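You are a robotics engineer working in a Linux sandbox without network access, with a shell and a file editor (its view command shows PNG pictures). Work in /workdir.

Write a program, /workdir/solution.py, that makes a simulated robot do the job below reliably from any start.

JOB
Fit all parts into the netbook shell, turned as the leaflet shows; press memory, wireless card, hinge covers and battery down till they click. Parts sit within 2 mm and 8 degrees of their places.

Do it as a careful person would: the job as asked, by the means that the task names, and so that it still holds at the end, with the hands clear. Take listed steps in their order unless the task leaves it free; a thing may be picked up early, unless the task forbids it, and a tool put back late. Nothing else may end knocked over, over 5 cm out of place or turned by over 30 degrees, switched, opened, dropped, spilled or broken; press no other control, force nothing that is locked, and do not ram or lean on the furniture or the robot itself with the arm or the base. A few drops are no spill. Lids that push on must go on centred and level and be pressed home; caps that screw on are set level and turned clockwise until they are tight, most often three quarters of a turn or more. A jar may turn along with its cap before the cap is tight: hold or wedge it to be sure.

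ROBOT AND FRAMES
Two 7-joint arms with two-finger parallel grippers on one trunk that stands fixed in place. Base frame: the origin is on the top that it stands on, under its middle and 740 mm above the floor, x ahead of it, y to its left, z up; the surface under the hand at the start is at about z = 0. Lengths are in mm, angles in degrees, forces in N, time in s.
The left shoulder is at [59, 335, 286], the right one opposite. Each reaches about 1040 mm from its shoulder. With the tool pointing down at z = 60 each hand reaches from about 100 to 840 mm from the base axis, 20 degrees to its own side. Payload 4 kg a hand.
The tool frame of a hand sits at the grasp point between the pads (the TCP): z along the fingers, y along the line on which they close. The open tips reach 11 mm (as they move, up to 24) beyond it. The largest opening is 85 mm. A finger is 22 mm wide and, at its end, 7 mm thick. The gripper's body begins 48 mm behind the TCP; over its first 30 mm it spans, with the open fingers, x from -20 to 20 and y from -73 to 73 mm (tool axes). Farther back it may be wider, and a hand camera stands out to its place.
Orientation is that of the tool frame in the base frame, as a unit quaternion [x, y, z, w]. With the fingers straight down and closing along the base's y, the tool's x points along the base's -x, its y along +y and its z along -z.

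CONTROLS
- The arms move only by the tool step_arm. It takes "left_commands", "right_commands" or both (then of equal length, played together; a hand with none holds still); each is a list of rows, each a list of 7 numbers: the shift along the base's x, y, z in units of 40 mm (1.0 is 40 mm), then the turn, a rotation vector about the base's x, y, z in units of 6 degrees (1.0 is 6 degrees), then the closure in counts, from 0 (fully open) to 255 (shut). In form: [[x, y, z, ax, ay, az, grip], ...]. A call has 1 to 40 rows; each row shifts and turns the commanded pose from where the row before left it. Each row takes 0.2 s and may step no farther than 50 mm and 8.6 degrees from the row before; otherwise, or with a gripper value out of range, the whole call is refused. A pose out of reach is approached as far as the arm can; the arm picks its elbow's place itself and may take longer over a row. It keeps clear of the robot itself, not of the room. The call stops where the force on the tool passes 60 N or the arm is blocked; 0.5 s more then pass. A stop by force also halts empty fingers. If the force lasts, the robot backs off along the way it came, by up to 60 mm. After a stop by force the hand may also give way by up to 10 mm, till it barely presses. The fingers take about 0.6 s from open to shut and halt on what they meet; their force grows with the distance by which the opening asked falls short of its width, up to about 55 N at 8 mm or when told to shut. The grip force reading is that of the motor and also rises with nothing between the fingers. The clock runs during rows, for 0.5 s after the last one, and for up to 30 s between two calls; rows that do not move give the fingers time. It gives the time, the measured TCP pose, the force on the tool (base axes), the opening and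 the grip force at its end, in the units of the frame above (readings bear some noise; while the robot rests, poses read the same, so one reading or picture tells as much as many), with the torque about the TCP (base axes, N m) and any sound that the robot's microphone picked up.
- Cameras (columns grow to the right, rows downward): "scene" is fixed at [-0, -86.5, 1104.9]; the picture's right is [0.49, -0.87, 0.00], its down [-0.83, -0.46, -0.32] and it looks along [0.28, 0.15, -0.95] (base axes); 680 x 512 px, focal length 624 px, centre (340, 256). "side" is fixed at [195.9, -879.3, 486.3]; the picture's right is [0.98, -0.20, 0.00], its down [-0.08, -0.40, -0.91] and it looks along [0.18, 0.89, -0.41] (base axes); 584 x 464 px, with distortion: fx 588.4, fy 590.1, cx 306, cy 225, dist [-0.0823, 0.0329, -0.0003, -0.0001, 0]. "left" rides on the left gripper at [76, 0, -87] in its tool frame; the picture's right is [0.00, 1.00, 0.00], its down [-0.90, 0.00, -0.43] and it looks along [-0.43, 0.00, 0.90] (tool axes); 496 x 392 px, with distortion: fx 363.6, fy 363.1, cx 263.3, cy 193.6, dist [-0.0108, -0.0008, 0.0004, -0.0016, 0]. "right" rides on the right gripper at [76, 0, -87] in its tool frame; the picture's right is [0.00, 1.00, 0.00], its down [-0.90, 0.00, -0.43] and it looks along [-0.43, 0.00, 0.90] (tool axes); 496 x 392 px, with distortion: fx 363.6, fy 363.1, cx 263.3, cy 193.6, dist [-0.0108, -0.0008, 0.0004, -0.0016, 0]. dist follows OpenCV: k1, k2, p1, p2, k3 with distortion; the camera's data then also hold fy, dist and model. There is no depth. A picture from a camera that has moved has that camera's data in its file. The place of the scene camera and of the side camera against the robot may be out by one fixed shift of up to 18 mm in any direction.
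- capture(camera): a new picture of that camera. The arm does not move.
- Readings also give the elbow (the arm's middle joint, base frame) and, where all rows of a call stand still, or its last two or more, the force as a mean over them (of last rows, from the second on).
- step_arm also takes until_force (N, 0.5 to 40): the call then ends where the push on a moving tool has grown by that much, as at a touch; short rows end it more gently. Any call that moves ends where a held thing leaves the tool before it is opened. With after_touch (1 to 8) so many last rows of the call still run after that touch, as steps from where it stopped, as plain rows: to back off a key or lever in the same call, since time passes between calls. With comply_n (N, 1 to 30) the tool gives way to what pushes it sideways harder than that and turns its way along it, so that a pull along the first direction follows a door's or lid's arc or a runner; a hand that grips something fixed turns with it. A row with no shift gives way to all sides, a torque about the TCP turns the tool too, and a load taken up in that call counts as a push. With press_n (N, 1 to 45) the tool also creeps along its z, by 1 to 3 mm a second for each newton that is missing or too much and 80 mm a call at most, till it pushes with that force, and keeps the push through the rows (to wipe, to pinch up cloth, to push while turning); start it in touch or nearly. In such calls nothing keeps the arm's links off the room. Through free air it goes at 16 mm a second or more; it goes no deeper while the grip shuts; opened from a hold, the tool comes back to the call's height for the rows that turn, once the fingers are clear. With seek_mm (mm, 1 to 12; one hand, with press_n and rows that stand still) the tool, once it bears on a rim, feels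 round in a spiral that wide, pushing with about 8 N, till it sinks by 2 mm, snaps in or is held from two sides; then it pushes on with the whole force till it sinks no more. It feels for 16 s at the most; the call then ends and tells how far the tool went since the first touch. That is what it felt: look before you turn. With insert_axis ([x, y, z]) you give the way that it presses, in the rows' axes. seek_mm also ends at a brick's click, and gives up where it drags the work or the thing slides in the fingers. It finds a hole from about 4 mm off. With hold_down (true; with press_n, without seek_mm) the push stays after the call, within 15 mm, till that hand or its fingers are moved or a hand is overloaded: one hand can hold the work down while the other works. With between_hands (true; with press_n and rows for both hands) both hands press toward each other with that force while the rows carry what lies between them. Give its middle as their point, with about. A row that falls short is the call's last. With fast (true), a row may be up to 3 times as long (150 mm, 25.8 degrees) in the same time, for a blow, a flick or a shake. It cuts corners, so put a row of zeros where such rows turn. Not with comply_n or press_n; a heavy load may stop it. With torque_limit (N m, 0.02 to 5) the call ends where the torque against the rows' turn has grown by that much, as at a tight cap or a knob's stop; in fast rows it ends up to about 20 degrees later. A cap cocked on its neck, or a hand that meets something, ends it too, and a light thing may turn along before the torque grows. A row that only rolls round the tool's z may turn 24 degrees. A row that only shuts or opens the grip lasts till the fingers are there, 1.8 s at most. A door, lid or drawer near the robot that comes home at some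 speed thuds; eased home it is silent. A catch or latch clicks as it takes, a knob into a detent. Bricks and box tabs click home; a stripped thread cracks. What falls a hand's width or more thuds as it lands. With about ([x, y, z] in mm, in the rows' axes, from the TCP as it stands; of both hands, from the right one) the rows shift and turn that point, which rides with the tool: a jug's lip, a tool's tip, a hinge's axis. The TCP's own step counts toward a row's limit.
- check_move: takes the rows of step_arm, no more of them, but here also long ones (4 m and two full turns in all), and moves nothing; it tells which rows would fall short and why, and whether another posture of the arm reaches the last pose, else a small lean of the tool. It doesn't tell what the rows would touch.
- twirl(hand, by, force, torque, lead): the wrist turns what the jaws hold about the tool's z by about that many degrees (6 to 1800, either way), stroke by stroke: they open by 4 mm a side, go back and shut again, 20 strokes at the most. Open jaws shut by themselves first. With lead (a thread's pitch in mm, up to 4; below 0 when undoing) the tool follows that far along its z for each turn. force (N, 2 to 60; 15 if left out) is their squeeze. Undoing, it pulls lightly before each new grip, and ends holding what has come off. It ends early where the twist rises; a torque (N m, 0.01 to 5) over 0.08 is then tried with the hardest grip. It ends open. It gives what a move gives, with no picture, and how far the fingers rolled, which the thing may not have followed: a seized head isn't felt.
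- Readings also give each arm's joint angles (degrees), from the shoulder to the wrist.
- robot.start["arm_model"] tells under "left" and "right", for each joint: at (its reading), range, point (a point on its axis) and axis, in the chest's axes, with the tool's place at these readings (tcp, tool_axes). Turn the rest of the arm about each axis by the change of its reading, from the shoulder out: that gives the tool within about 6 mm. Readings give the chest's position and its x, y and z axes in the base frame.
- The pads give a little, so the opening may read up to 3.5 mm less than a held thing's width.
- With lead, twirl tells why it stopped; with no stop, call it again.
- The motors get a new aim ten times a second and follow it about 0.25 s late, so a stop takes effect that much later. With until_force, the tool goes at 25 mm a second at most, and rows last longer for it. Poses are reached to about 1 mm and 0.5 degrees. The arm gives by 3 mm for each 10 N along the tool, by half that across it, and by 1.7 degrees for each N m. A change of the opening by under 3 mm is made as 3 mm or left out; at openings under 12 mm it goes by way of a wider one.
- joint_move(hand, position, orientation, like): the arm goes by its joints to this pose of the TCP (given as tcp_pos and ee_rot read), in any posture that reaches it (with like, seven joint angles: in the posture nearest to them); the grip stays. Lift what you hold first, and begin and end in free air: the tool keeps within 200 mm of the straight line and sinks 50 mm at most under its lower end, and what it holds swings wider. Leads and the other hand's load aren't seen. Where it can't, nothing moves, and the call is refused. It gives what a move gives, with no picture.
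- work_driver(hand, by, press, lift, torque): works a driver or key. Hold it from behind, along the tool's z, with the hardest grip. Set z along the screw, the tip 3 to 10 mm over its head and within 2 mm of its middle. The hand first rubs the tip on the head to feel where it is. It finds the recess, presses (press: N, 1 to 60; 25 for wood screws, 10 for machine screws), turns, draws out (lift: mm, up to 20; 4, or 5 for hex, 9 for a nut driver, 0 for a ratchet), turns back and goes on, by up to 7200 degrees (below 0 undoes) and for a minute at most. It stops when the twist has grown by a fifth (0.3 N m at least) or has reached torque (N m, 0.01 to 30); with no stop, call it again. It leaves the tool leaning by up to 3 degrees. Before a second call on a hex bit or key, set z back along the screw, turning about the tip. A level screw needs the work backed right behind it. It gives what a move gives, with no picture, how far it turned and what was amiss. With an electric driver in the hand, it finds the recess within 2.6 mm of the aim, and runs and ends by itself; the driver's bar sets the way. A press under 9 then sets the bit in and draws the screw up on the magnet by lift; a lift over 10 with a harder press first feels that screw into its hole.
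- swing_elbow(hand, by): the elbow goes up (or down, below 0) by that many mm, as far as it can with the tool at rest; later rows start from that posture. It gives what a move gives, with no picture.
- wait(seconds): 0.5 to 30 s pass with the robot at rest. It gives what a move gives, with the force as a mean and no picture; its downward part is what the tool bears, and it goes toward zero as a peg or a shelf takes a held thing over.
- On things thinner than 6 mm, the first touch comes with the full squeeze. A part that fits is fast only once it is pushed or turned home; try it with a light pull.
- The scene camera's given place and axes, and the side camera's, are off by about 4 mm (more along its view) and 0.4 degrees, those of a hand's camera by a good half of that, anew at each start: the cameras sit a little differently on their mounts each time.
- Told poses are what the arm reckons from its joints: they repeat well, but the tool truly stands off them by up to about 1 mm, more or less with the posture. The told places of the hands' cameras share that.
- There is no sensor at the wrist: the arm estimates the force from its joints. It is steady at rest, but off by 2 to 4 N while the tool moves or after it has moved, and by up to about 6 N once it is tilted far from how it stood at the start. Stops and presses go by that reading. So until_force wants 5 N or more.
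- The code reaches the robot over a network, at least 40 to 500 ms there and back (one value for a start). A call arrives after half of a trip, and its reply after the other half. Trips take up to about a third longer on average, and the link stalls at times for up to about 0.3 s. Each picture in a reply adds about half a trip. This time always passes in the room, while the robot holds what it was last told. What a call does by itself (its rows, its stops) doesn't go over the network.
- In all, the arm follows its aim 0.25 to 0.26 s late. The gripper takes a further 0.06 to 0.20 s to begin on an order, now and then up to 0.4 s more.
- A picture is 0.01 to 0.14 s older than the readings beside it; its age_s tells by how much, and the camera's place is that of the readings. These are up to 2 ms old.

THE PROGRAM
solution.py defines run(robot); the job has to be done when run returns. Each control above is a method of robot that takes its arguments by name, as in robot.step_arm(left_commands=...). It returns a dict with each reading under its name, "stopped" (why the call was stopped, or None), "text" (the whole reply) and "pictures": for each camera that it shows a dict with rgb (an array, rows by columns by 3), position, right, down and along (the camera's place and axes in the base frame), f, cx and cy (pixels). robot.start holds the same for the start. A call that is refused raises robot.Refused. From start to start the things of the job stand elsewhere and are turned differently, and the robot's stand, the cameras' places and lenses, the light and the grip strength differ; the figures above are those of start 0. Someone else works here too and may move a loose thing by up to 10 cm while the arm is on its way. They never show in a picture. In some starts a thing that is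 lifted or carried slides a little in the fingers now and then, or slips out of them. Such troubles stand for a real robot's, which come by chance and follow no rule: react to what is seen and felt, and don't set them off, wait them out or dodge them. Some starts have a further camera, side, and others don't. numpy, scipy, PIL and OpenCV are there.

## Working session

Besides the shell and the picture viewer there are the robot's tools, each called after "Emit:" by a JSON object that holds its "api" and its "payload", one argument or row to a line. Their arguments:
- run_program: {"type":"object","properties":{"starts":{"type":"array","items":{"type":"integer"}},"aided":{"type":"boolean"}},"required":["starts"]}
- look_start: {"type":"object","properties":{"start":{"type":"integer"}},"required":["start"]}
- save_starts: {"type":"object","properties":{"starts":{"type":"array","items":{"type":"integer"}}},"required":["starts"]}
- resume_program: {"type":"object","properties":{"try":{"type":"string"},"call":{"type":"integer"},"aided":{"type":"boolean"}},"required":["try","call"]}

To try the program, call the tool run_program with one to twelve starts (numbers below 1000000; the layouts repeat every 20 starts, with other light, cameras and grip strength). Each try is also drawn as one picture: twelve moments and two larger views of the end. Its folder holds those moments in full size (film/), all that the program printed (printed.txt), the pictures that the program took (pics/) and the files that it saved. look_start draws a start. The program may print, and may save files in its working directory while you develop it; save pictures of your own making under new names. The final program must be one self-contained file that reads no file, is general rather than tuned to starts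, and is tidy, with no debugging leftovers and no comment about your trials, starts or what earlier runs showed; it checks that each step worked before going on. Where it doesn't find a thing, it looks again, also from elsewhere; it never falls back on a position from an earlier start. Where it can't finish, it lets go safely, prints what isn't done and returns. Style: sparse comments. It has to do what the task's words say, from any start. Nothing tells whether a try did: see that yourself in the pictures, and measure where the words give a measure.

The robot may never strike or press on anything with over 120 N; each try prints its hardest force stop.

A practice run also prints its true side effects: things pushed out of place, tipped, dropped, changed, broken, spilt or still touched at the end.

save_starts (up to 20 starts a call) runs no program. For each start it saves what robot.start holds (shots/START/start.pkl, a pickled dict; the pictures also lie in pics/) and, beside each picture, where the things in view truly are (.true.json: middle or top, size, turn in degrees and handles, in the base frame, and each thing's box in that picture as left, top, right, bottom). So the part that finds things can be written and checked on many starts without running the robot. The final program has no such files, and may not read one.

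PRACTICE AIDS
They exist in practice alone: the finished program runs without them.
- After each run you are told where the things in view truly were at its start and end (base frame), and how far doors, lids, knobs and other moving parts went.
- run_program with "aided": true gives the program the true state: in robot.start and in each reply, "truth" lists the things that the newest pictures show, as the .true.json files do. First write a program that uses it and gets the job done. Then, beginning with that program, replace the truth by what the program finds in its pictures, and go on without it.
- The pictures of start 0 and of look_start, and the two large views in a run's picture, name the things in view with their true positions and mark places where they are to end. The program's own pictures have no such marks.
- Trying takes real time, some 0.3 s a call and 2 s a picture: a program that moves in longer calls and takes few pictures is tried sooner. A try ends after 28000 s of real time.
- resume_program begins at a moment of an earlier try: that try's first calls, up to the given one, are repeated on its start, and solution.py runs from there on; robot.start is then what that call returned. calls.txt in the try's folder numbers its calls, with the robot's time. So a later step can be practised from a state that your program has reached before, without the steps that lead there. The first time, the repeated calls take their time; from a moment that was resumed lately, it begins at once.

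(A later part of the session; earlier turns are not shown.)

```bash
cd /workdir && cat src/c_models.py src/d_view.py
```

```text
FLOOR = 3.0
MAT_THICKNESS = 8.0
CLICK_TRAVEL = 1.1


def rounded(w, d, r):
    arcs = [np.radians(90 * k + np.linspace(0, 90, 5)) for k in range(4)]
    return np.vstack([c + r * np.c_[np.cos(a), np.sin(a)]
                      for c, a in zip(np.roll(oblong(0, 0, w - 2 * r, d - 2 * r), 2, 0), arcs)])


def ring(stuff, inner, outer, z0, z1):
    return [prism(stuff, np.array([inner[k - 1], outer[k - 1], outer[k], inner[k]]), z0, z1) for k in range(len(inner))]


def wall(stuff, a, b, z0, z1):
    """A 2 mm wall to the right of the line from a to b, bevelled toward that line."""
    a, b = np.array(a, float), np.array(b, float)
    out = unit([b[1] - a[1], a[0] - b[0]])
    foot, top = (np.array([a + t * out, a + 2 * out, b + 2 * out, b + t * out]) for t in (0, 1.85))
    return stack(stuff, (foot, z0), (foot, z1 - 1.1), (top, z1))


def pocket(x, y, w, d):
    corners = oblong(x, y, w + 0.75, d + 0.75)
    ways = unit(corners - np.roll(corners, 1, 0))
    return [wall('grey', corners[k - 1] - 2 * ways[k], corners[k] + 2 * ways[k], FLOOR, FLOOR + 3.5) for k in range(4)]


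def socket(x, y, w, d, arm):
    w, d = w / 2 + 0.38, d / 2 + 0.38
    lines = np.array([[[w, -d - 2], [w, d + 2]], [[w + 2, d], [w - arm, d]], [[w - arm, -d], [w + 2, -d]]])
    return [wall('black', *(side * line + [x, y]), 2, 6.5) for side in (-1, 1) for line in lines]


def peg(stuff, x, y, z0, z1):
    return stack(stuff, (circle(x, y, 3.7, 10), z0), (circle(x, y, 3.7, 10), z1 - 2.4), (circle(x, y, 0.8, 10), z1))


def holes(places, z, diameter, collar=0):
    return ([mark('gold', circle(x, y, collar), z) for x, y in places if collar]
            + [mark('hole', circle(x, y, diameter, 12), z, 2) for x, y in places])


def shell_solids():
    """x runs to the right in the leaflet, y to the back, z up from the mat."""
    inner = rounded(260, 178, 6)
    solids = [prism('white', inner, 0, FLOOR)] + ring('white', inner, rounded(266.3, 184.3, 9.15), 0, 10)
    for place in ((0, 63, 186, 44), (52, 9, 45, 45), (55, -64, 54, 39), (-50, -72, 36, 24),
                  (-114, -71, 20, 28), (114, -71, 20, 28), (117, 20, 18, 14)):
        solids += pocket(*place)
    solids += [peg('grey', x, -64, FLOOR, 13) for x in (19, 91)]
    solids += [peg('grey', x, y, FLOOR, 11) for x in (-114, 114) for y in (50, 74)]
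    for x, y in ((87, -15), (87, -33), (-37, 26), (9, -10), (-115, 26)):
        solids += [peg('grey', x, y, FLOOR, 12), prism('grey', circle(x, y, 9), FLOOR, 5.5)]
    return solids + [prism('grey', circle(x, y, 7.1), FLOOR, 5.5) for x, y in ((117, -24), (-115, -44), (-33, -44))]


def board_solids():
    holder = circle(-32, -24, 25.1)
    return ([box('green', 0, 0, 140, 86, 0, 2), box('label', -22, 17, 24, 24, 2, 3.2),
             box('metal', -62, -4, 16, 26, 2, 14), box('metal', -62, -25, 16, 17, 2, 15),
             box('black', 24, -24, 50.2, 16.2, 2, 4), box('black', 46, 22, 22.1, 16.1, 2, 4),
             box('black', 18, 12, 12, 12, 2, 2.5), prism('metal', circle(-32, -24, 19.4, 20), 2, 3.3),
             peg('hole', -45, 17, 2, 11.5), peg('hole', 1, 17, 2, 11.5)]
            + [wall('black', holder[k - 1], holder[k], 2, 5) for k in range(len(holder))]
            + socket(24, -24, 67.7, 30, 16.2) + socket(46, 22, 30, 27, 5.4)
            + holes([(-62, 34), (16, 34), (62, -2)], 2, 4.5, 9.3))


def rounded_box(stuff, w, d, h, r):
    ways = unit(list(itertools.product((0, 1), repeat=3))[1:])
    corner = np.array([w, d, h]) / 2 - r + r * ways
    return Solid(np.vstack([corner * signs for signs in itertools.product((-1, 1), repeat=3)]) + UP * h / 2, stuff)


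def tapered(stuff, w, d, z0, z1, z2, inset):
    return stack(stuff, (oblong(0, 0, w, d), z0), (oblong(0, 0, w, d), z1), (oblong(0, 0, w - 2 * inset, d - 2 * inset), z2))


def tip_reach(width):
    """How far the finger tips reach beyond the TCP at this opening."""
    return math.sqrt(57.5 ** 2 - (width / 2 - 5.5) ** 2) - 33


def pad_solids(width):
    tip, a = tip_reach(width), np.radians(np.linspace(0, 90, 5))
    side = np.vstack([[11, tip - 37.4], np.c_[6.3 + 4.7 * np.cos(a), tip - 4.7 + 4.7 * np.sin(a)]])
    side = np.vstack([side, side * [-1, 1]])
    return [Solid([[x, s * (width / 2 + y), z] for x, z in side for y in span], stuff)
            for s in (-1, 1) for stuff, span in (('black', (0.1, 1.6)), ('grey', (1.6, 6.7)))]


@functools.lru_cache(maxsize=None)
def fingers(width):
    """A hull of both fingers at this opening (whole mm), in the tool's frame."""
    tip = tip_reach(width)
    levels = ((22, 7, tip), (22, 7, tip - 13), (28, 30, tip - 49), (40, 34, tip - 75))
    return Model([stack('black', *[(oblong(0, s * (width + thick) / 2, wide, thick), z) for wide, thick, z in pair])
                  for s in (-1, 1) for pair in zip(levels, levels[1:])], 9)


WRIST = Model([box('black', 0, 0, 44, 160, -80, -42), prism('black', circle(0, 0, 92, 12), -260, -66),
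               prism('black', circle(0, 0, 130, 12), -360, -260), box('black', 66, 0, 72, 96, -125, -69),
               box('black', -54, 0, 28, 60, -118, -72), box('black', 57, 0, 56, 96, -185, -145)], 14)


class Grip:
    """A pair of opposite faces: their middle, the axis between them, and their extent (across, along the axis, up)."""

    def __init__(self, middle, axis, size, cost=0.0):
        self.middle, self.axis, self.size, self.cost = np.array(middle, float), np.array(axis, float), size, cost


def grip_x(x, y, w, d, z0, z1, cost=0.0):
    return Grip((x, y, (z0 + z1) / 2), (1, 0, 0), (d, w, z1 - z0), cost)


def grip_y(x, y, w, d, z0, z1, cost=0.0):
    return Grip((x, y, (z0 + z1) / 2), (0, 1, 0), (w, d, z1 - z0), cost)


def grips_box(x, y, w, d, z0, z1, cost=0.0):
    return [grip_x(x, y, w, d, z0, z1, cost), grip_y(x, y, w, d, z0, z1, cost)]


def grips_block(w, d, h):
    return grips_box(0, 0, w, d, 0, h) + [Grip((0, 0, h / 2), (0, 0, 1), (w, h, d))]


def grips_round(diameter, h):
    return ([Grip((0, 0, h / 2), rz(a)[:, 0], (2, diameter, h)) for a in range(0, 180, 15)]
            + [Grip((0, 0, h / 2), UP, (0.7 * diameter, h, 0.7 * diameter))])


class Sign:
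    """A dark patch in a lighter surround, on the face whose frame is given; plain faces have less contrast than least."""

    def __init__(self, face, dark, light, least=0.3):
        self.normal, self.least = face[:3, 2], least
        self.dark, self.light = (apply(face, np.c_[points, np.zeros(len(points))]) for points in (dark, light))


class Kind:
    """A sort of thing. turns: in how many turns about z it is alike (0: in all); flips: alike upside down;
    rests: which of its directions may point up besides z; signs: what tells a block's faces apart."""

    def __init__(self, name, solids, grips=(), turns=1, flips=False, rests=(), signs=(), spacing=1.6):
        self.name, self.model, self.grips, self.signs = name, Model(solids, spacing), grips, signs
        self.turns, self.flips, self.rests = turns, flips, unit([UP, *rests])
        self.flip = frame(turn([180, 0, 0]), 2 * self.model.middle)
        self.stuff = np.bincount(self.model.skin_stuffs).argmax()

    def twins(self):
        """The moves after which a block fills nearly the same room, one for each side that its top may face."""
        size, middle = self.model.size, self.model.middle
        turns = [turn(v) for v in ([0, 0, 0], [180, 0, 0], [90, 0, 0], [-90, 0, 0], [0, 90, 0], [0, -90, 0])]
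        return [frame(R, middle - R @ middle) for R in turns if np.abs(np.abs(R @ size) - size).max() < 1.3]

    def alike(self):
        """The moves after which it looks the same."""
        moves = [flat(0, 0, 0, 360 * k / (self.turns or 24)) for k in range(self.turns or 24)]
        return moves + [T @ self.flip for T in moves if self.flips]

    def apart(self, A, B):
        """How far its corners lie apart in two poses."""
        corners = np.array(list(itertools.product(*zip(self.model.low, self.model.high))))
        return min(np.linalg.norm(apply(A @ T, corners) - apply(B, corners), axis=1).max() for T in self.alike())

    def resting(self, up):
        """If this direction of it points up: on which of its rests it comes to lie, and through what angle it falls."""
        ups = np.array([rz(360 * k / (self.turns or 24)) @ up for k in range(self.turns or 24)])
        if self.flips:
            ups[:, 2] = np.abs(ups[:, 2])
        nearness = (ups @ self.rests.T).max(0)
        return self.rests[nearness.argmax()], math.degrees(math.acos(min(1.0, nearness.max())))


ANY_FACE = ((1, 0, 0), (0, 1, 0), (0, 0, -1))
INLET_ENDS = [frame(np.array([[0, 0, s], [s, 0, 0], [0, 1, 0]]), (9 * s, 0, 10.3)) for s in (-1, 1)]

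SHELL = Kind('shell', shell_solids(), spacing=2.2)
SPEAKER = Kind('speaker', [box('black', 0, 0, 20, 28, 0, 15), mark('metal', circle(0, 0, 16, 20), 15),
                           mark('black', circle(0, 0, 13, 20), 15, 2)], grips_block(20, 28, 15), 2, rests=ANY_FACE,
               signs=[Sign(flat(0, 0, 15), circle(0, 0, 9), circle(0, 0, 14.5))])
READER = Kind('card reader', [box('yellow', 0, 0, 36, 24, 0, 10.7), mark('black', oblong(0, 0, 27, 3), 10.7)],
              grips_block(36, 24, 10.7), 2, rests=ANY_FACE,
              signs=[Sign(flat(0, 0, 10.7), oblong(0, 0, 16, 0.5), oblong(0, 0, 16, 12))])
DRIVE = Kind('flash drive', [box('metal', 0, 0, 54, 39, 0, 10), mark('label', oblong(0, 0, 42, 30), 10),
                             mark('orange', oblong(0, 10.5, 42, 9), 10, 2)], grips_box(0, 0, 54, 39, 0, 10), spacing=2)
PORT = Kind('port board', [box('green', 0, 0, 44, 34, 0, 1.8), box('metal', 13, 0, 16, 28, 1.8, 12)]
            + holes([(-15, -9), (-15, 9)], 1.8, 5.2, 9.3), grips_box(13, 0, 16, 28, 1.8, 12))
INLET = Kind('charging inlet', [box('purple', 0, 0, 18, 14, 0, 15)]
             + [mark('black', circle(0, 0, 5, 12), 0).moved(T) for T in INLET_ENDS], grips_block(18, 14, 15), 2,
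             rests=ANY_FACE, signs=[Sign(T, circle(0, 0, 1.5), circle(0, 0, 7.5)) for T in INLET_ENDS], spacing=1.2)
BUFFER = Kind('drive buffer', [prism('red', circle(0, 0, 11, 20), 0, 13)] + holes([(0, 0)], 13, 4.4),
              grips_round(11, 13), 0, flips=True, rests=[(1, 0, 0)], spacing=1.2)
BOARD = Kind('main board', board_solids(), [grip_y(-3, -24, 18, 34.8, 2, 6.5), grip_y(51, -24, 18, 34.8, 2, 6.5, 4),
                                            grip_x(46, 22, 34.8, 31.8, 2, 6.5, 4), grip_x(-62, -4, 16, 26, 2, 14, 4)],
             spacing=2.2)
COIN = Kind('coin cell', [prism('metal', circle(0, 0, 24, 24), 0, 5)], grips_round(24, 5), 0, flips=True)
WIRELESS = Kind('wireless card', [box('red', 0, 0, 30, 27, 0, 1.6), mark('gold', oblong(0, -11.7, 26, 3.6), 1.6),
                                  box('metal', 0, 2, 20, 15, 1.6, 3.9)], grips_box(0, 0, 30, 27, 0, 3.6))
MEMORY = Kind('memory module', [box('blue', 0, 0, 67.6, 30, 0, 1.7), mark('gold', oblong(0, -13, 62, 3.6), 1.7)]
              + [box('black', x, 3, 11, 13, 1.7, 3.6) for x in (-24, -8, 8, 24)], [grip_y(0, 0, 67.6, 30, -1.2, 3.6)])
FAN = Kind('fan', [box('black', 0, 0, 45, 45, 0, 10.6), mark('hole', circle(0, 0, 40.6, 24), 10.6),
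                   mark('black', circle(0, 0, 17), 10.6, 2), mark('metal', circle(0, 0, 13.6), 10.6, 3)],
           grips_box(0, 0, 45, 45, 0, 10.6), 4, spacing=2)
SINK = Kind('heat sink', [box('copper', 0, 0, 34.4, 34, 0, 12), box('copper', 0, 0, 58, 12, 0, 1.6)]
            + holes([(-23, 0), (23, 0)], 1.6, 5), grips_box(0, 0, 34.4, 34, 0, 12), 2)
HINGE = Kind('hinge', [box('metal', 0, 0, 24, 36, 0, 2), tapered('metal', 14, 10, 2, 15, 18, 2)]
             + holes([(0, -12), (0, 12)], 2, 5.2), grips_box(0, 0, 14, 10, 2, 15), 2,
             rests=[(0.91, 0, -0.41), (0, 0.72, -0.7)], spacing=1.4)
COVER = Kind('hinge cover', [rounded_box('black', 19, 15, 18, 2)], grips_block(19, 15, 18), 2, rests=ANY_FACE,
             signs=[Sign(frame(turn([180, 0, 0])), oblong(0, 0, 9, 5), rounded(16.8, 12.8, 4), 0.6)], spacing=1.2)
BATTERY = Kind('battery', [box('black', 0, 0, 186, 44, 0, 19), mark('label', oblong(0, 0, 90.4, 30.4), 19),
                           mark('print', oblong(28, 0, 24, 16), 19, 2)],
               [grip_y(x, 0, 30, 44, 0, 19, abs(x) / 10) for x in (0, 25, -25, 50, -50)], spacing=2.5)
STRIP = Kind('foam strip', [box('grey', 0, 0, 60, 8, 0, 7)], turns=2)
PAD = Kind('foam pad', [box('grey', 0, 0, 20, 24, 0, 7)], turns=2)
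MAT = Kind('mat', [box('mat', 0, 0, 700, 310, 0, MAT_THICKNESS)], turns=2, spacing=3)
CLICKING = MEMORY, WIRELESS, COVER, BATTERY
LEAFLET = Model([stack('label', (oblong(0, 1, 423, 2), 0), (oblong(0, 138, 423, 2), 275))], 6)

# ---------------------------------------------------------------- pictures, and fitting a model's edges to them

MOUNT = frame(turn([0, -25.51, 0]) @ rz(90), (75.75, 0, -86.9))


class View:
    """A hand camera's picture, with the pose of its tool; open marks the pixels that the robot doesn't hide."""

    def __init__(self, picture, side, mount, width, gain, balls=()):
        self.side = side
        self.rgb = np.ascontiguousarray(picture['rgb'][..., :3])
        self.f = np.array([picture['f'], picture.get('fy', picture['f'])], float)
        self.c = np.array([picture['cx'], picture['cy']], float)
        self.dist = [float(k) for k in picture.get('dist', [0] * 5)]
        axes = np.array([picture['right'], picture['down'], picture['along']], float).T
        self.tool = frame(Rotation.from_matrix(axes).as_matrix(), picture['position']) @ inv(MOUNT)
        self.width = width
        self.size = np.array(self.rgb.shape[1::-1])
        self.adjust(mount, gain)
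        hidden = self.silhouette(fingers(round(width)), self.tool, 8).astype(np.uint8)
        for ball in balls:
            q = apply(inv(self.camera), ball[:3])
            if q[2] > ball[3] and q[2] > 0.55 * norm(q):
                rim = q + np.c_[circle(0, 0, 2.1 * ball[3]), np.zeros(16)] @ turn_onto(UP, unit(q)).T
                cv2.fillConvexPoly(hidden, cv2.convexHull(self.pixels(rim).round().astype(np.int32)), 1)
        self.open = np.pad(hidden[1:-1, 1:-1] == 0, 1)

    def adjust(self, mount, gain):
        self.camera = self.tool @ mount
        self.image = cv2.GaussianBlur((self.rgb * gain).astype(np.float32), (0, 0), 0.6)
        glaring = (self.rgb.max(-1) > 248) & (self.rgb.min(-1) > 215)
        self.code = tone_code(np.where(glaring[..., None], COLOURS[STUFFS.index('label')], self.image))

    def columns_and_rows(self, x, y, z):
        z = np.maximum(z, 0.5 * (np.abs(x) + np.abs(y)) + 1e-3)
        x, y = x / z, y / z
        k1, k2, p1, p2, k3 = self.dist
        r = np.minimum(x * x + y * y, 1.5)
        k = 1 + r * (k1 + r * (k2 + r * k3)) + 2 * (p1 * y + p2 * x)
        return (x * k + p2 * r) * float(self.f[0]) + float(self.c[0]), (y * k + p1 * r) * float(self.f[1]) + float(self.c[1])

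    def pixels(self, q):
        """Where points that are given in the camera's frame appear."""
        return np.stack(self.columns_and_rows(*np.moveaxis(q, -1, 0)), -1)

    def project(self, points):
        return self.pixels(apply(inv(self.camera), points))

    def inside(self, uv, margin=3):
        return ((uv >= margin) & (uv <= self.size - 1 - margin)).all(-1)

    def index(self, x, y, z):
        """The numbers of the pixels in which points of the camera's frame appear; those outside fall on the border."""
        (u, v), (columns, rows) = self.columns_and_rows(x, y, z), self.size.tolist()
        return (v + 0.5).clip(0, rows - 1).astype(np.int32) * columns + (u + 0.5).clip(0, columns - 1).astype(np.int32)

    def find(self, points):
        return self.index(*np.moveaxis(apply(inv(self.camera), points), -1, 0))

    def pick(self, layer, points):
        """The values of a layer of this picture where points appear, and whether they do appear."""
        at = self.find(points)
        return layer.reshape(-1, *layer.shape[2:])[at], self.open.take(at)

    def shows(self, point, radius):
        ring = point + np.c_[circle(0, 0, 2 * radius, 8), np.zeros(8)]
        return self.open.take(self.find(np.vstack([ring, point]))).mean()

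    def account(self, things):
        """Notes for each pixel how well the table and these things account for its colour."""
        self.known = np.maximum(*(LIKENESS[STUFFS.index(stuff)][self.code] for stuff in ('wood', 'mat')))
        paint, areas = np.full(self.code.shape, 255, np.uint8), []
        for thing in sorted(things, key=lambda thing: thing.pose[2, 3]):
            model = thing.kind.model
            if thing.seat or thing.kind is SHELL:
                outlines = self.outlines(model, thing.pose)
                for k in np.argsort([solid.points[:, 2].max() for solid in model.solids]):
                    cv2.fillConvexPoly(paint, outlines[k], int(model.stuffs[k]), shift=3)
            elif thing.kind is not MAT:
                areas.append((np.unique(model.stuffs), self.silhouette(model, thing.pose, 2)))
        areas += [([stuff], cv2.dilate((paint == stuff).astype(np.uint8), disc(3)) > 0) for stuff in np.unique(paint[paint < 255])]
        for stuffs, mask in areas:
            self.known[mask] = np.maximum(self.known[mask], LIKENESS[np.ix_(stuffs, self.code[mask])].max(0))
        self.known = cv2.erode(cv2.medianBlur(self.known, 3), disc(1))

    def news(self, stuffs, at):
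        """How much better these stuffs would account for these pixels."""
        return LIKENESS.take(stuffs * LIKENESS.shape[1] + self.code.take(at)) - self.known.take(at)

    def outlines(self, model, T):
        """The outline of each solid, in eighths of a pixel."""
        corners = (self.project(apply(T, np.vstack(model.wires))) * 8).round().astype(np.int32)
        return [cv2.convexHull(part) for part in np.split(corners, np.cumsum([len(wire) for wire in model.wires])[:-1])]

    def silhouette(self, model, T, grow=0):
        mask = np.zeros(self.rgb.shape[:2], np.uint8)
        for outline in self.outlines(model, T):
            cv2.fillConvexPoly(mask, outline, 1, shift=3)
        return cv2.dilate(mask, disc(grow)) > 0


def disc(radius):
    return cv2.getStructuringElement(cv2.MORPH_ELLIPSE, (2 * radius + 1,) * 2)


def sample(image, uv):
    uv = uv.astype(np.float32)
    return cv2.remap(image, uv[..., 0], uv[..., 1], cv2.INTER_LINEAR, borderMode=cv2.BORDER_REPLICATE)


class Outline:
    """The edges of a model that a view should show, and how strongly the picture has an edge across each."""

    STEP = 0.5

    def __init__(self, view, model, T, reach, screens=(), most=500):
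        self.view, self.model = view, model
        to_camera = inv(view.camera) @ T
        eye = inv(to_camera)[:3, 3]
        rays = model.edge_points - eye
        q = apply(to_camera, model.edge_points)
        front = (np.einsum('nsk,nk->ns', model.sides, rays) < 0).any(1)
        i = np.flatnonzero(front & view.inside(view.pixels(q)) & (q[:, 2] > 30))
        i = i[np.linalg.norm(np.cross(unit(rays[i]), model.edge_ways[i]), axis=1) > 0.3]
        far = np.linalg.norm(rays[i], axis=1)
        across = unit(np.cross(rays[i], model.edge_ways[i])) * (far / view.f[0])[:, None]
        d, stuff, normal = model.cast(eye, unit(np.vstack([rays[i] - 0.3 * across, rays[i] + 0.3 * across])))
        d, stuff, normal = d.reshape(2, -1), stuff.reshape(2, -1), normal.reshape(2, -1, 3)
        crease = (stuff[0] == stuff[1]) & (stuff[0] >= 0) & ((normal[0] * normal[1]).sum(1) < 0.8)
        keep = (np.abs(d - far).min(0) < 1.2) & (d.min(0) > far - 1.5) & ((stuff[0] != stuff[1]) | crease)
        for other, place, berth in screens:
            A = inv(place) @ T
            for side in (-2.0, 2.0):
                k = np.flatnonzero(keep)
                aside = unit(rays[i[k]] + side * across[k]) @ A[:3, :3].T
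                keep[k] = other.cast(apply(A, eye), aside)[0] > far[k] + berth
        k = np.flatnonzero(keep)
        if len(k) > most:
            k = k[np.linspace(0, len(k) - 1, most).astype(int)]
        self.index, self.stuff, self.crease = i[k], stuff[:, k], crease[k]
        self.points = model.edge_points[self.index]
        self.uv = view.pixels(q[self.index])
        ahead = view.pixels(apply(to_camera, self.points + 0.5 * model.edge_ways[self.index]))
        along = unit(ahead - self.uv)
        self.normal = np.c_[-along[:, 1], along[:, 0]]
        beside = view.pixels(apply(to_camera, self.points + across[k])) - self.uv
        self.normal *= np.sign((beside * self.normal).sum(1))[:, None]
        self.offsets = np.arange(-reach - 1, reach + 1.01, self.STEP)
        if len(k):
            self.measure(along)

    def measure(self, along):
        s = np.r_[self.offsets[0] - self.STEP, self.offsets, self.offsets[-1] + self.STEP]
        line = self.uv[:, None] + s[None, :, None] * self.normal[:, None]
        colour = sum(sample(self.view.image, line + t * along[:, None]) for t in (-1.2, 0, 1.2)) / 3
        slope = (colour[:, 2:] - colour[:, :-2]) / (2 * self.STEP)
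        self.slope = np.linalg.norm(slope, axis=2) / math.sqrt(3)
        known = ~np.isin(self.stuff, [-1, STUFFS.index('metal'), STUFFS.index('hole')]).any(0) & ~self.crease
        expected = unit(COLOURS[self.stuff[1]] - COLOURS[self.stuff[0]])
        signed = np.maximum(np.einsum('nsk,nk->ns', slope, expected), 0) / math.sqrt(3)
        self.slope[known] = signed[known]
        g = self.slope
        peak = (g[:, 1:-1] > g[:, :-2]) & (g[:, 1:-1] >= g[:, 2:]) & (g[:, 1:-1] > 1.2)
        bend = np.minimum(g[:, :-2] - 2 * g[:, 1:-1] + g[:, 2:], -1e-6)
        self.spots = self.offsets[1:-1] + np.clip((g[:, :-2] - g[:, 2:]) / (2 * bend), -0.5, 0.5) * self.STEP
        self.strength = peak * g[:, 1:-1] ** 2 / (g[:, 1:-1] ** 2 + 7.0 ** 2)

    def match(self, T, spread):
        """Per edge point: how far off the best picture edge lies (px), its weight, and its change with a twist."""
        to_camera = inv(self.view.camera) @ T
        q = apply(to_camera, self.points)
        now = ((self.view.pixels(q) - self.uv) * self.normal).sum(1)
        off = self.spots - now[:, None]
        merit = self.strength / (1 + (off / spread) ** 2) ** 2
        best = merit.argmax(1)
        rows = np.arange(len(best))
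        n = self.normal * self.view.f / q[:, 2:]
        g = np.c_[n, -(n * q[:, :2]).sum(1) / q[:, 2]] @ to_camera[:3, :3]
        weight = merit[rows, best] * np.where(self.crease, 0.5, 1.0)
        return off[rows, best], weight, np.c_[g, np.radians(np.cross(self.points, g))]


class Fit:
    def __init__(self, pose, info, score, count):
        self.pose, self.info, self.score, self.count = pose, info, score, count


def fit_edges(model, T, views, spreads=(4, 2, 1), slack=(5, 5, 5, 10, 10, 10), screens=None, prior=None):
    """Refines pose T. slack is how far (mm, degrees; the model's axes) the pose is expected to lie from prior."""
    prior = T if prior is None else prior
    stiffness = np.diag(1 / np.square(slack)) if np.ndim(slack) == 1 else slack
    info, score, count = np.zeros((6, 6)), 0.0, 0
    for spread in spreads:
        outlines = [Outline(v, model, T, round(2 * spread + 1), screens(v) if screens else ()) for v in views]
        outlines = [o for o in outlines if len(o.points)]
        if not outlines:
            return Fit(T, np.zeros((6, 6)), 0.0, 0)
        for width in spread * np.array([1.5, 1.2, 1.0, 0.8, 0.7]):
            info, pull = np.zeros((6, 6)), np.zeros(6)
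            for outline in outlines:
                off, weight, J = outline.match(T, width)
                weight = weight * min(1.0, 120 / len(weight)) / max(width, 1.0) ** 2
                info += J.T @ (J * weight[:, None])
                pull += J.T @ (off * weight)
            T = nudged(T, np.linalg.solve(info + stiffness, pull + stiffness @ twist_between(T, prior)))
        weights = np.concatenate([o.match(T, 1.2)[1] for o in outlines])
        worth = np.concatenate([np.where(o.crease, 0.5, 1.0) for o in outlines])
        score, count = weights.sum() / worth.sum(), len(weights)
    return Fit(T, info, score, count)


def stiffness_in(T, point, slack):
    """For a thing at T in some frame: the stiffness that lets point (in that frame) stray by slack along its axes."""
    R, c = T[:3, :3], apply(inv(T), point)
    A = np.block([[R, R @ np.radians(np.cross(np.eye(3), c)).T], [np.zeros((3, 3)), R]])
    return A.T @ np.diag(1 / np.square(slack)) @ A
```

```bash
cd /workdir && cat src/f_bench.py src/j_scout.py
```

```text
# ---------------------------------------------------------------- what stands on the bench

UNSEEN = 285.0


class Thing:
    def __init__(self, kind, pose):
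        self.kind, self.pose = kind, pose
        self.seat = None
        self.studied = False

    @property
    def range(self):
        """From how far it is best looked at."""
        return 150 + self.kind.model.radius

    @property
    def middle(self):
        return apply(self.pose, self.kind.model.middle)

    def cloud(self):
        return apply(self.pose, self.kind.model.seen_from_above(self.pose))


class Seat:
    """A part's place: on which thing, where in its frame, and how high the walls or pegs round it stand."""

    def __init__(self, kind, on, x, y, z, rim):
        self.kind, self.on, self.place, self.rim = kind, on, flat(x, y, z), rim
        self.thing = None
        self.clicked = False

    def poses(self):
        return [self.on.thing.pose @ self.place @ T for T in self.kind.alike()]

    def nearest(self, T):
        """The pose in this seat that is turned most like T."""
        best = max(self.poses(), key=lambda S: np.trace(S[:3, :3].T @ T[:3, :3]))
        best = raised(best, CLICK_TRAVEL * (self.kind in CLICKING and not self.clicked))
        return best if self.kind.turns else best @ flat(0, 0, 0, yaw_of(inv(best) @ T))

    def takes(self, T):
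        """Whether a part in this pose lies in this seat."""
        off = twist_between(*(pose @ frame(None, self.kind.model.middle) for pose in (self.nearest(T), T)))
        return norm(off[:2]) < 1.3 and abs(off[2]) < 1.4 and norm(off[3:]) < 1.5 + 60 / self.kind.model.radius


def leaflet_seats(shell):
    """The places in the order in which the leaflet fills them."""
    board = Seat(BOARD, shell, -53, -8, 5.5, 6.5)
    hinges = [Seat(HINGE, shell, x, 62, FLOOR, 8) for x in (-114, 114)]
    return [Seat(SPEAKER, shell, -114, -71, FLOOR, 3.5), Seat(SPEAKER, shell, 114, -71, FLOOR, 3.5),
            Seat(READER, shell, -50, -72, FLOOR, 3.5), Seat(DRIVE, shell, 55, -64, FLOOR, 3.5),
            Seat(PORT, shell, 102, -24, 5.5, 6.5), Seat(INLET, shell, 117, 20, FLOOR, 3.5),
            Seat(BUFFER, shell, 19, -64, FLOOR, 10), Seat(BUFFER, shell, 91, -64, FLOOR, 10),
            board,
            Seat(COIN, board, -32, -24, 3.3, 1.7), Seat(WIRELESS, board, 46, 22, 4, 2.5), Seat(MEMORY, board, 24, -24, 4, 2.5),
            Seat(FAN, shell, 52, 9, FLOOR, 3.5), Seat(SINK, board, -22, 17, 3.2, 8.3),
            *hinges, *[Seat(COVER, hinge, 0, 0, 2, 15.5) for hinge in hinges],
            Seat(BATTERY, shell, 0, 63, FLOOR, 3.5)]


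class Bench:
    """The known things, and a map of how high anything else may stand."""

    CELL = 5.0
    CORNER = np.array([-500.0, -1200.0])
    SHAPE = (360, 480)

    def __init__(self, posts):
        self.things = []
        self.mistaken = []
        self.table = 0.0
        self.rng = np.random.default_rng(0)
        self.grid = self.CORNER + self.CELL * (np.moveaxis(np.indices(self.SHAPE), 0, -1) + 0.5)
        self.posts = np.zeros(self.SHAPE)
        for middle, radius, height in posts:
            self.posts[np.linalg.norm(self.grid - middle[:2], axis=-1) < radius] = height
        self.uneven = np.zeros(self.SHAPE, bool)
        self.barred = self.posts
        self.hull = np.maximum(self.posts, UNSEEN)

    def place_wall(self, shell):
        """Keeps the arms away from whatever stands behind the leaflet."""
        behind = (self.grid - shell[:2, 3]) @ shell[:2, 1] * np.sign(shell[:2, 1] @ shell[:2, 3]) - 345
        self.barred = np.maximum(self.posts, np.where(behind > 0, UNSEEN + 12 * behind, 0))
        self.hull = np.maximum(self.barred, UNSEEN)

    def loose(self):
        return [thing for thing in self.things if thing.kind.grips and not thing.seat]

    def cells(self, points):
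        ij = np.clip((points[..., :2] - self.CORNER) // self.CELL, 0, np.array(self.SHAPE) - 1).astype(int)
        return ij[..., 0], ij[..., 1]

    def screens(self, kind, pose, itself=None, below=()):
        """What may hide a thing's edges, each with the distance behind an edge within which it spoils that edge."""
        def listed(view):
            found, eye = own_fingers(view), view.camera[:3, 3]
            for other in self.things:
                a, b = apply(pose, kind.model.middle) - eye, other.middle - eye
                if (other is not itself and other.kind is not MAT
                        and norm(unit(a) - unit(b)) < kind.model.radius / norm(a) + other.kind.model.radius / norm(b)):
                    found.append((other.kind.model, other.pose, -0.5 if other in below or other.kind is SHELL else 2.0))
            return found
        return listed

    def ground(self, points):
        """The height of the table or the mat under these points."""
        heights = np.full(points.shape[:-1], self.table)
        for mat in (thing.pose for thing in self.things if thing.kind is MAT):
            heights[(np.abs((points[..., :2] - mat[:2, 3]) @ mat[:2, :2]) < MAT.model.high[:2]).all(-1)] += MAT_THICKNESS
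        return heights

    def gap_under(self, kind, pose):
        points = apply(pose, kind.model.edge_points)
        return (points[:, 2] - self.ground(points)).min()

    def heights(self, without=None):
        heights = np.maximum(self.hull, self.table)
        for thing in self.things:
            if thing is not without:
                points = thing.cloud()
                np.maximum.at(heights, self.cells(points), points[:, 2])
        return ndimage.grey_dilation(heights, 3)

    def headroom(self, heights, poses, points):
        """Per pose: how far these points of the hand stay above everything."""
        poses = np.array(poses)
        p = points @ poses[:, :3, :3].transpose(0, 2, 1) + poses[:, None, :3, 3]
        return (p[..., 2] - heights[self.cells(p)]).min(1)

    def cloud(self, middle, reach, without=None):
        """Points on everything near middle, the table included."""
        steps = np.arange(-reach, reach, 3.0)
        ground = np.stack(np.meshgrid(middle[0] + steps, middle[1] + steps, [0.0]), -1).reshape(-1, 3)
        ground[:, 2] = np.maximum(self.hull[self.cells(ground)], self.table)
        points = np.vstack([ground] + [t.cloud() for t in self.things if t is not without
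                                       and norm(t.middle - middle) < 1.5 * reach + t.kind.model.radius])
        return points[(np.abs(points[:, :2] - middle[:2]) < reach).all(1)]


# ---------------------------------------------------------------- looking round

class Stuck(Exception):
    """The job can't go on."""


class Scout:
    """Finds out, with the cameras of both hands, where everything is."""

    def __init__(self, robot):
        self.hands = [Hand(robot, side) for side in ('left', 'right')]
        self.bench = Bench([(hand.shoulder, 47, 700) for hand in self.hands] + STAND_POSTS)
        for hand, other in zip(self.hands, self.hands[::-1]):
            hand.bench, hand.other = self.bench, other
        self.shell = Seat(SHELL, None, 0, 0, 0, 0)
        self.seats = leaflet_seats(self.shell)

    def use(self, hand):
        hand.other.park()
        return hand

    def glance(self, point, distance, seen=(), side=None, goal=None):
        """A picture of point by the hand that has it easiest, and would go on to goal most easily."""
        efforts = {}
        for hand in self.hands:
            spans = [norm(p + UP * hand.wrist - hand.shoulder) for p in (point, goal) if p is not None]
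            efforts[hand] = (next(hand.viewpoints(point, distance, seen, side), [math.inf])[0] + 2 * hand.parked
                             + sum(max(0, span - 640) + max(0, 340 - span) for span in spans) / 30)
        for hand in sorted(self.hands, key=efforts.get):
            view = self.use(hand).glance(point, distance, seen, side) if efforts[hand] < math.inf else None
            if view:
                return view
        return None

    def find_shell(self):
        views = []
        for inward in (20, 70, -30, 110):
            tag('first')
            views += filter(None, [hand.peek(inward) for hand in self.hands])
            fit = fit_shell(guess_shell(self.bench, views), views)
            note('guess', fit.score, fit.pose[:3, 3], yaw_of(fit.pose))
            if fit.score > 0.3:
                self.bench.place_wall(fit.pose)
                tag('over')
                view = self.glance(fit.pose[:3, 3], 420, side=UP)
                if view:
                    views.append(view)
                    fit = fit_shell(guess_shell(self.bench, [view]), [view])
                    note('over', fit.score, fit.pose[:3, 3], yaw_of(fit.pose))
                    if fit.score > 0.42:
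                        return fit.pose, views
        raise Stuck('the shell is not to be seen')

    def sweep(self, columns=(-330, -110, 110, 330), rows=(-250, -60, 120), distance=420):
        """Pictures from above of a grid of places round the shell."""
        places = apply(self.shell.thing.pose, [[x, y, 0] for x in columns for y in rows])
        views = []
        tag('survey')
        for hand in sorted(self.hands, key=lambda hand: hand.parked):
            own = [p for p in places if hand is min(self.hands, key=lambda arm: abs(norm((p - arm.shoulder)[:2]) - 400))]
            while own:
                own.sort(key=lambda p: -norm(p - hand.pose[:3, 3]))
                views.append(self.use(hand).glance(own.pop(), distance, side=UP))
        return [view for view in views if view]

    def adjust(self, views):
        """Brings the pictures in line with what is known of their cameras by now."""
        for hand in self.hands:
            own = [view for view in views if view.side == hand.side]
            hand.gain = white_balance(own)
            for view in own:
                view.adjust(hand.mount, hand.gain)

    def chart(self, views):
        bench = self.bench
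        ramp = leaflet_ramp(bench, views, self.shell.thing.pose)
        bench.hull = np.maximum(bench.barred, np.where(ramp > 0, ramp, carved(bench, views, worktops=ramp.any())))

    def chart_near(self, thing, views):
        """Renews the map of low unknown things round thing."""
        bench, ground = self.bench, self.bench.ground(self.bench.grid)
        near = np.linalg.norm(bench.grid - thing.middle[:2], axis=-1) < thing.kind.model.radius + 40
        near &= ndimage.maximum_filter(bench.hull, 5) < bench.table + 45
        near &= sum(view.open.take(view.find(np.dstack([bench.grid, ground]))) for view in views) >= 2
        bench.hull = np.where(near, np.minimum(carved(bench, views, 300), ground + 20), bench.hull)

    def survey(self):
        bench = self.bench
        pose, views = self.find_shell()
        shell = self.shell.thing = Thing(SHELL, pose)
        bench.things = [shell]
        views += self.sweep()
        self.adjust(views)
        mat = Thing(MAT, find_mat(bench, views, pose))
        bench.things.append(mat)
        self.chart(views)
        for hand in sorted(self.hands, key=lambda hand: hand.parked):
            seen = []
            tag('calib')
            for _ in range(4):
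                seen += filter(None, [self.use(hand).glance(shell.middle, 290, seen)])
            if seen:
                hand.mount, shell.pose = calibrate(seen, shell.pose)
            views += seen
        bench.table = shell.pose[2, 3] - MAT_THICKNESS
        self.adjust(views)
        mat.pose = find_mat(bench, views, shell.pose)
        detect(bench, [seat.kind for seat in self.seats] + [STRIP, STRIP, PAD], views)
        self.chart(views)

    def missing(self):
        """The kinds of the parts that are neither seated nor known to lie anywhere."""
        wanted = collections.Counter(seat.kind for seat in self.seats if not seat.thing)
        return list((wanted - collections.Counter(thing.kind for thing in self.bench.loose())).elements())

    def views_of(self, point, distance, count, goal=None):
        views = []
        for _ in range(count):
            views += filter(None, [self.glance(point, distance, views, goal=goal)])
        return views

    def refit(self, thing, views, spreads, slack, pose=None, prior=None):
        pose = thing.pose if pose is None else pose
        screens = self.bench.screens(thing.kind, pose, thing, [thing.seat.on.thing] if thing.seat else [])
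        return fit_edges(thing.kind.model, pose, views, spreads, slack, screens, prior)

    def touch_up(self, thing, views):
        """Refits a loose thing that is about where it is thought to be, keeping its tilt; returns the score."""
        fit = self.refit(thing, views, (3, 1.5, 1), stiffness_in(thing.pose, thing.middle, (1.2, 1.2, 1, 0.2, 0.2, 2)))
        note('touch up ' + thing.kind.name, fit, thing.pose)
        if fit.score > 0.35:
            thing.pose = fit.pose
        return fit.score

    def study(self, thing, views):
        """The best account of a loose thing in these pictures, be it as another part of the same colour."""
        bench = self.bench
        bench.things.remove(thing)
        for view in views:
            view.account(bench.things)
        found = sightings(bench, thing.kind, thing.middle, 4, views, 10, [thing.pose])[:1]
        if found[0].quality < 1.1:
            for kind in dict.fromkeys(seat.kind for seat in self.seats if not seat.thing):
                if kind is not thing.kind and kind.stuff == thing.kind.stuff:
                    found += [rival for rival in sightings(bench, kind, thing.middle, 5, views, 10)[:1] if rival.quality > 0.9]
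        bench.things.append(thing)
        return max(found, key=lambda sighting: sighting.merit)

    def orient(self, thing, views):
        """Looks at a block's sides until its signs show which way up it is."""
        kind, least = thing.kind, thing.kind.signs[0].least
        poses = [thing.pose @ T for T in kind.twins()]
        sides = [(T, T[:3, :3] @ sign.normal) for T in poses for sign in kind.signs]
        for T, side in sorted(sides, key=lambda pair: -pair[1][2])[:4]:
            plain = all((contrast(kind, pose, views) or 0) < least for pose in poses)
            if plain and side[2] > -0.45 and contrast(kind, T, views) is None:
                views += filter(None, [self.glance(thing.middle, thing.range, side=side)])
        contrasts = [contrast(kind, T, views) for T in poses]
        note('signs', contrasts)
        scores = [least - 0.01 * (1 - T[2, 2]) if value is None else value for T, value in zip(poses, contrasts)]
        thing.pose = poses[np.argmax(scores)]
        self.touch_up(thing, views)

    def inspect(self, thing, goal=None):
        """Looks at a loose thing from close by and returns the pictures; if it is gone, looks round for it instead."""
        bench = self.bench
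        tag('inspect ' + thing.kind.name)
        views = self.views_of(thing.middle, thing.range, 3, goal)
        best = self.study(thing, views) if views else None
        note('study', thing.kind.name, len(views), best and (best.kind.name, best.middle, round(tilt_of(best.pose)), 'c%.2f e%.2f q%.2f' % (best.colours, best.edges, best.quality)))
        if not best or (best.quality < 0.75 and best.edges < 0.55):
            bench.things.remove(thing)
            bench.mistaken.append((thing.kind, thing.middle))
            tag('near')
            detect(bench, self.missing(), self.views_of(thing.middle, 320, 3))
            return []
        thing.kind, thing.pose, thing.studied = best.kind, best.pose, True
        if thing.kind.signs:
            self.orient(thing, views)
        for other in bench.loose():
            if other is not thing and norm(other.middle - thing.middle) < other.kind.model.radius + thing.kind.model.radius + 25:
                self.touch_up(other, views)
        self.chart_near(thing, views)
        return views

    def search(self, kind):
        """Looks for a part that is missing: among its look-alikes, then everywhere, then everywhere more closely."""
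        bench = self.bench
        note('SEARCH', kind.name)
        for thing in bench.loose():
            if kind in self.missing() and thing.kind.stuff == kind.stuff and not thing.studied:
                self.inspect(thing)
        for grid in ((), (range(-400, 401, 160), (-320, -170, -20, 130), 280)):
            if kind in self.missing():
                views = self.sweep(*grid)
                detect(bench, self.missing(), views)
                if kind in self.missing():
                    for thing in bench.loose():
                        bench.things.remove(thing)
                    detect(bench, self.missing(), views)
```

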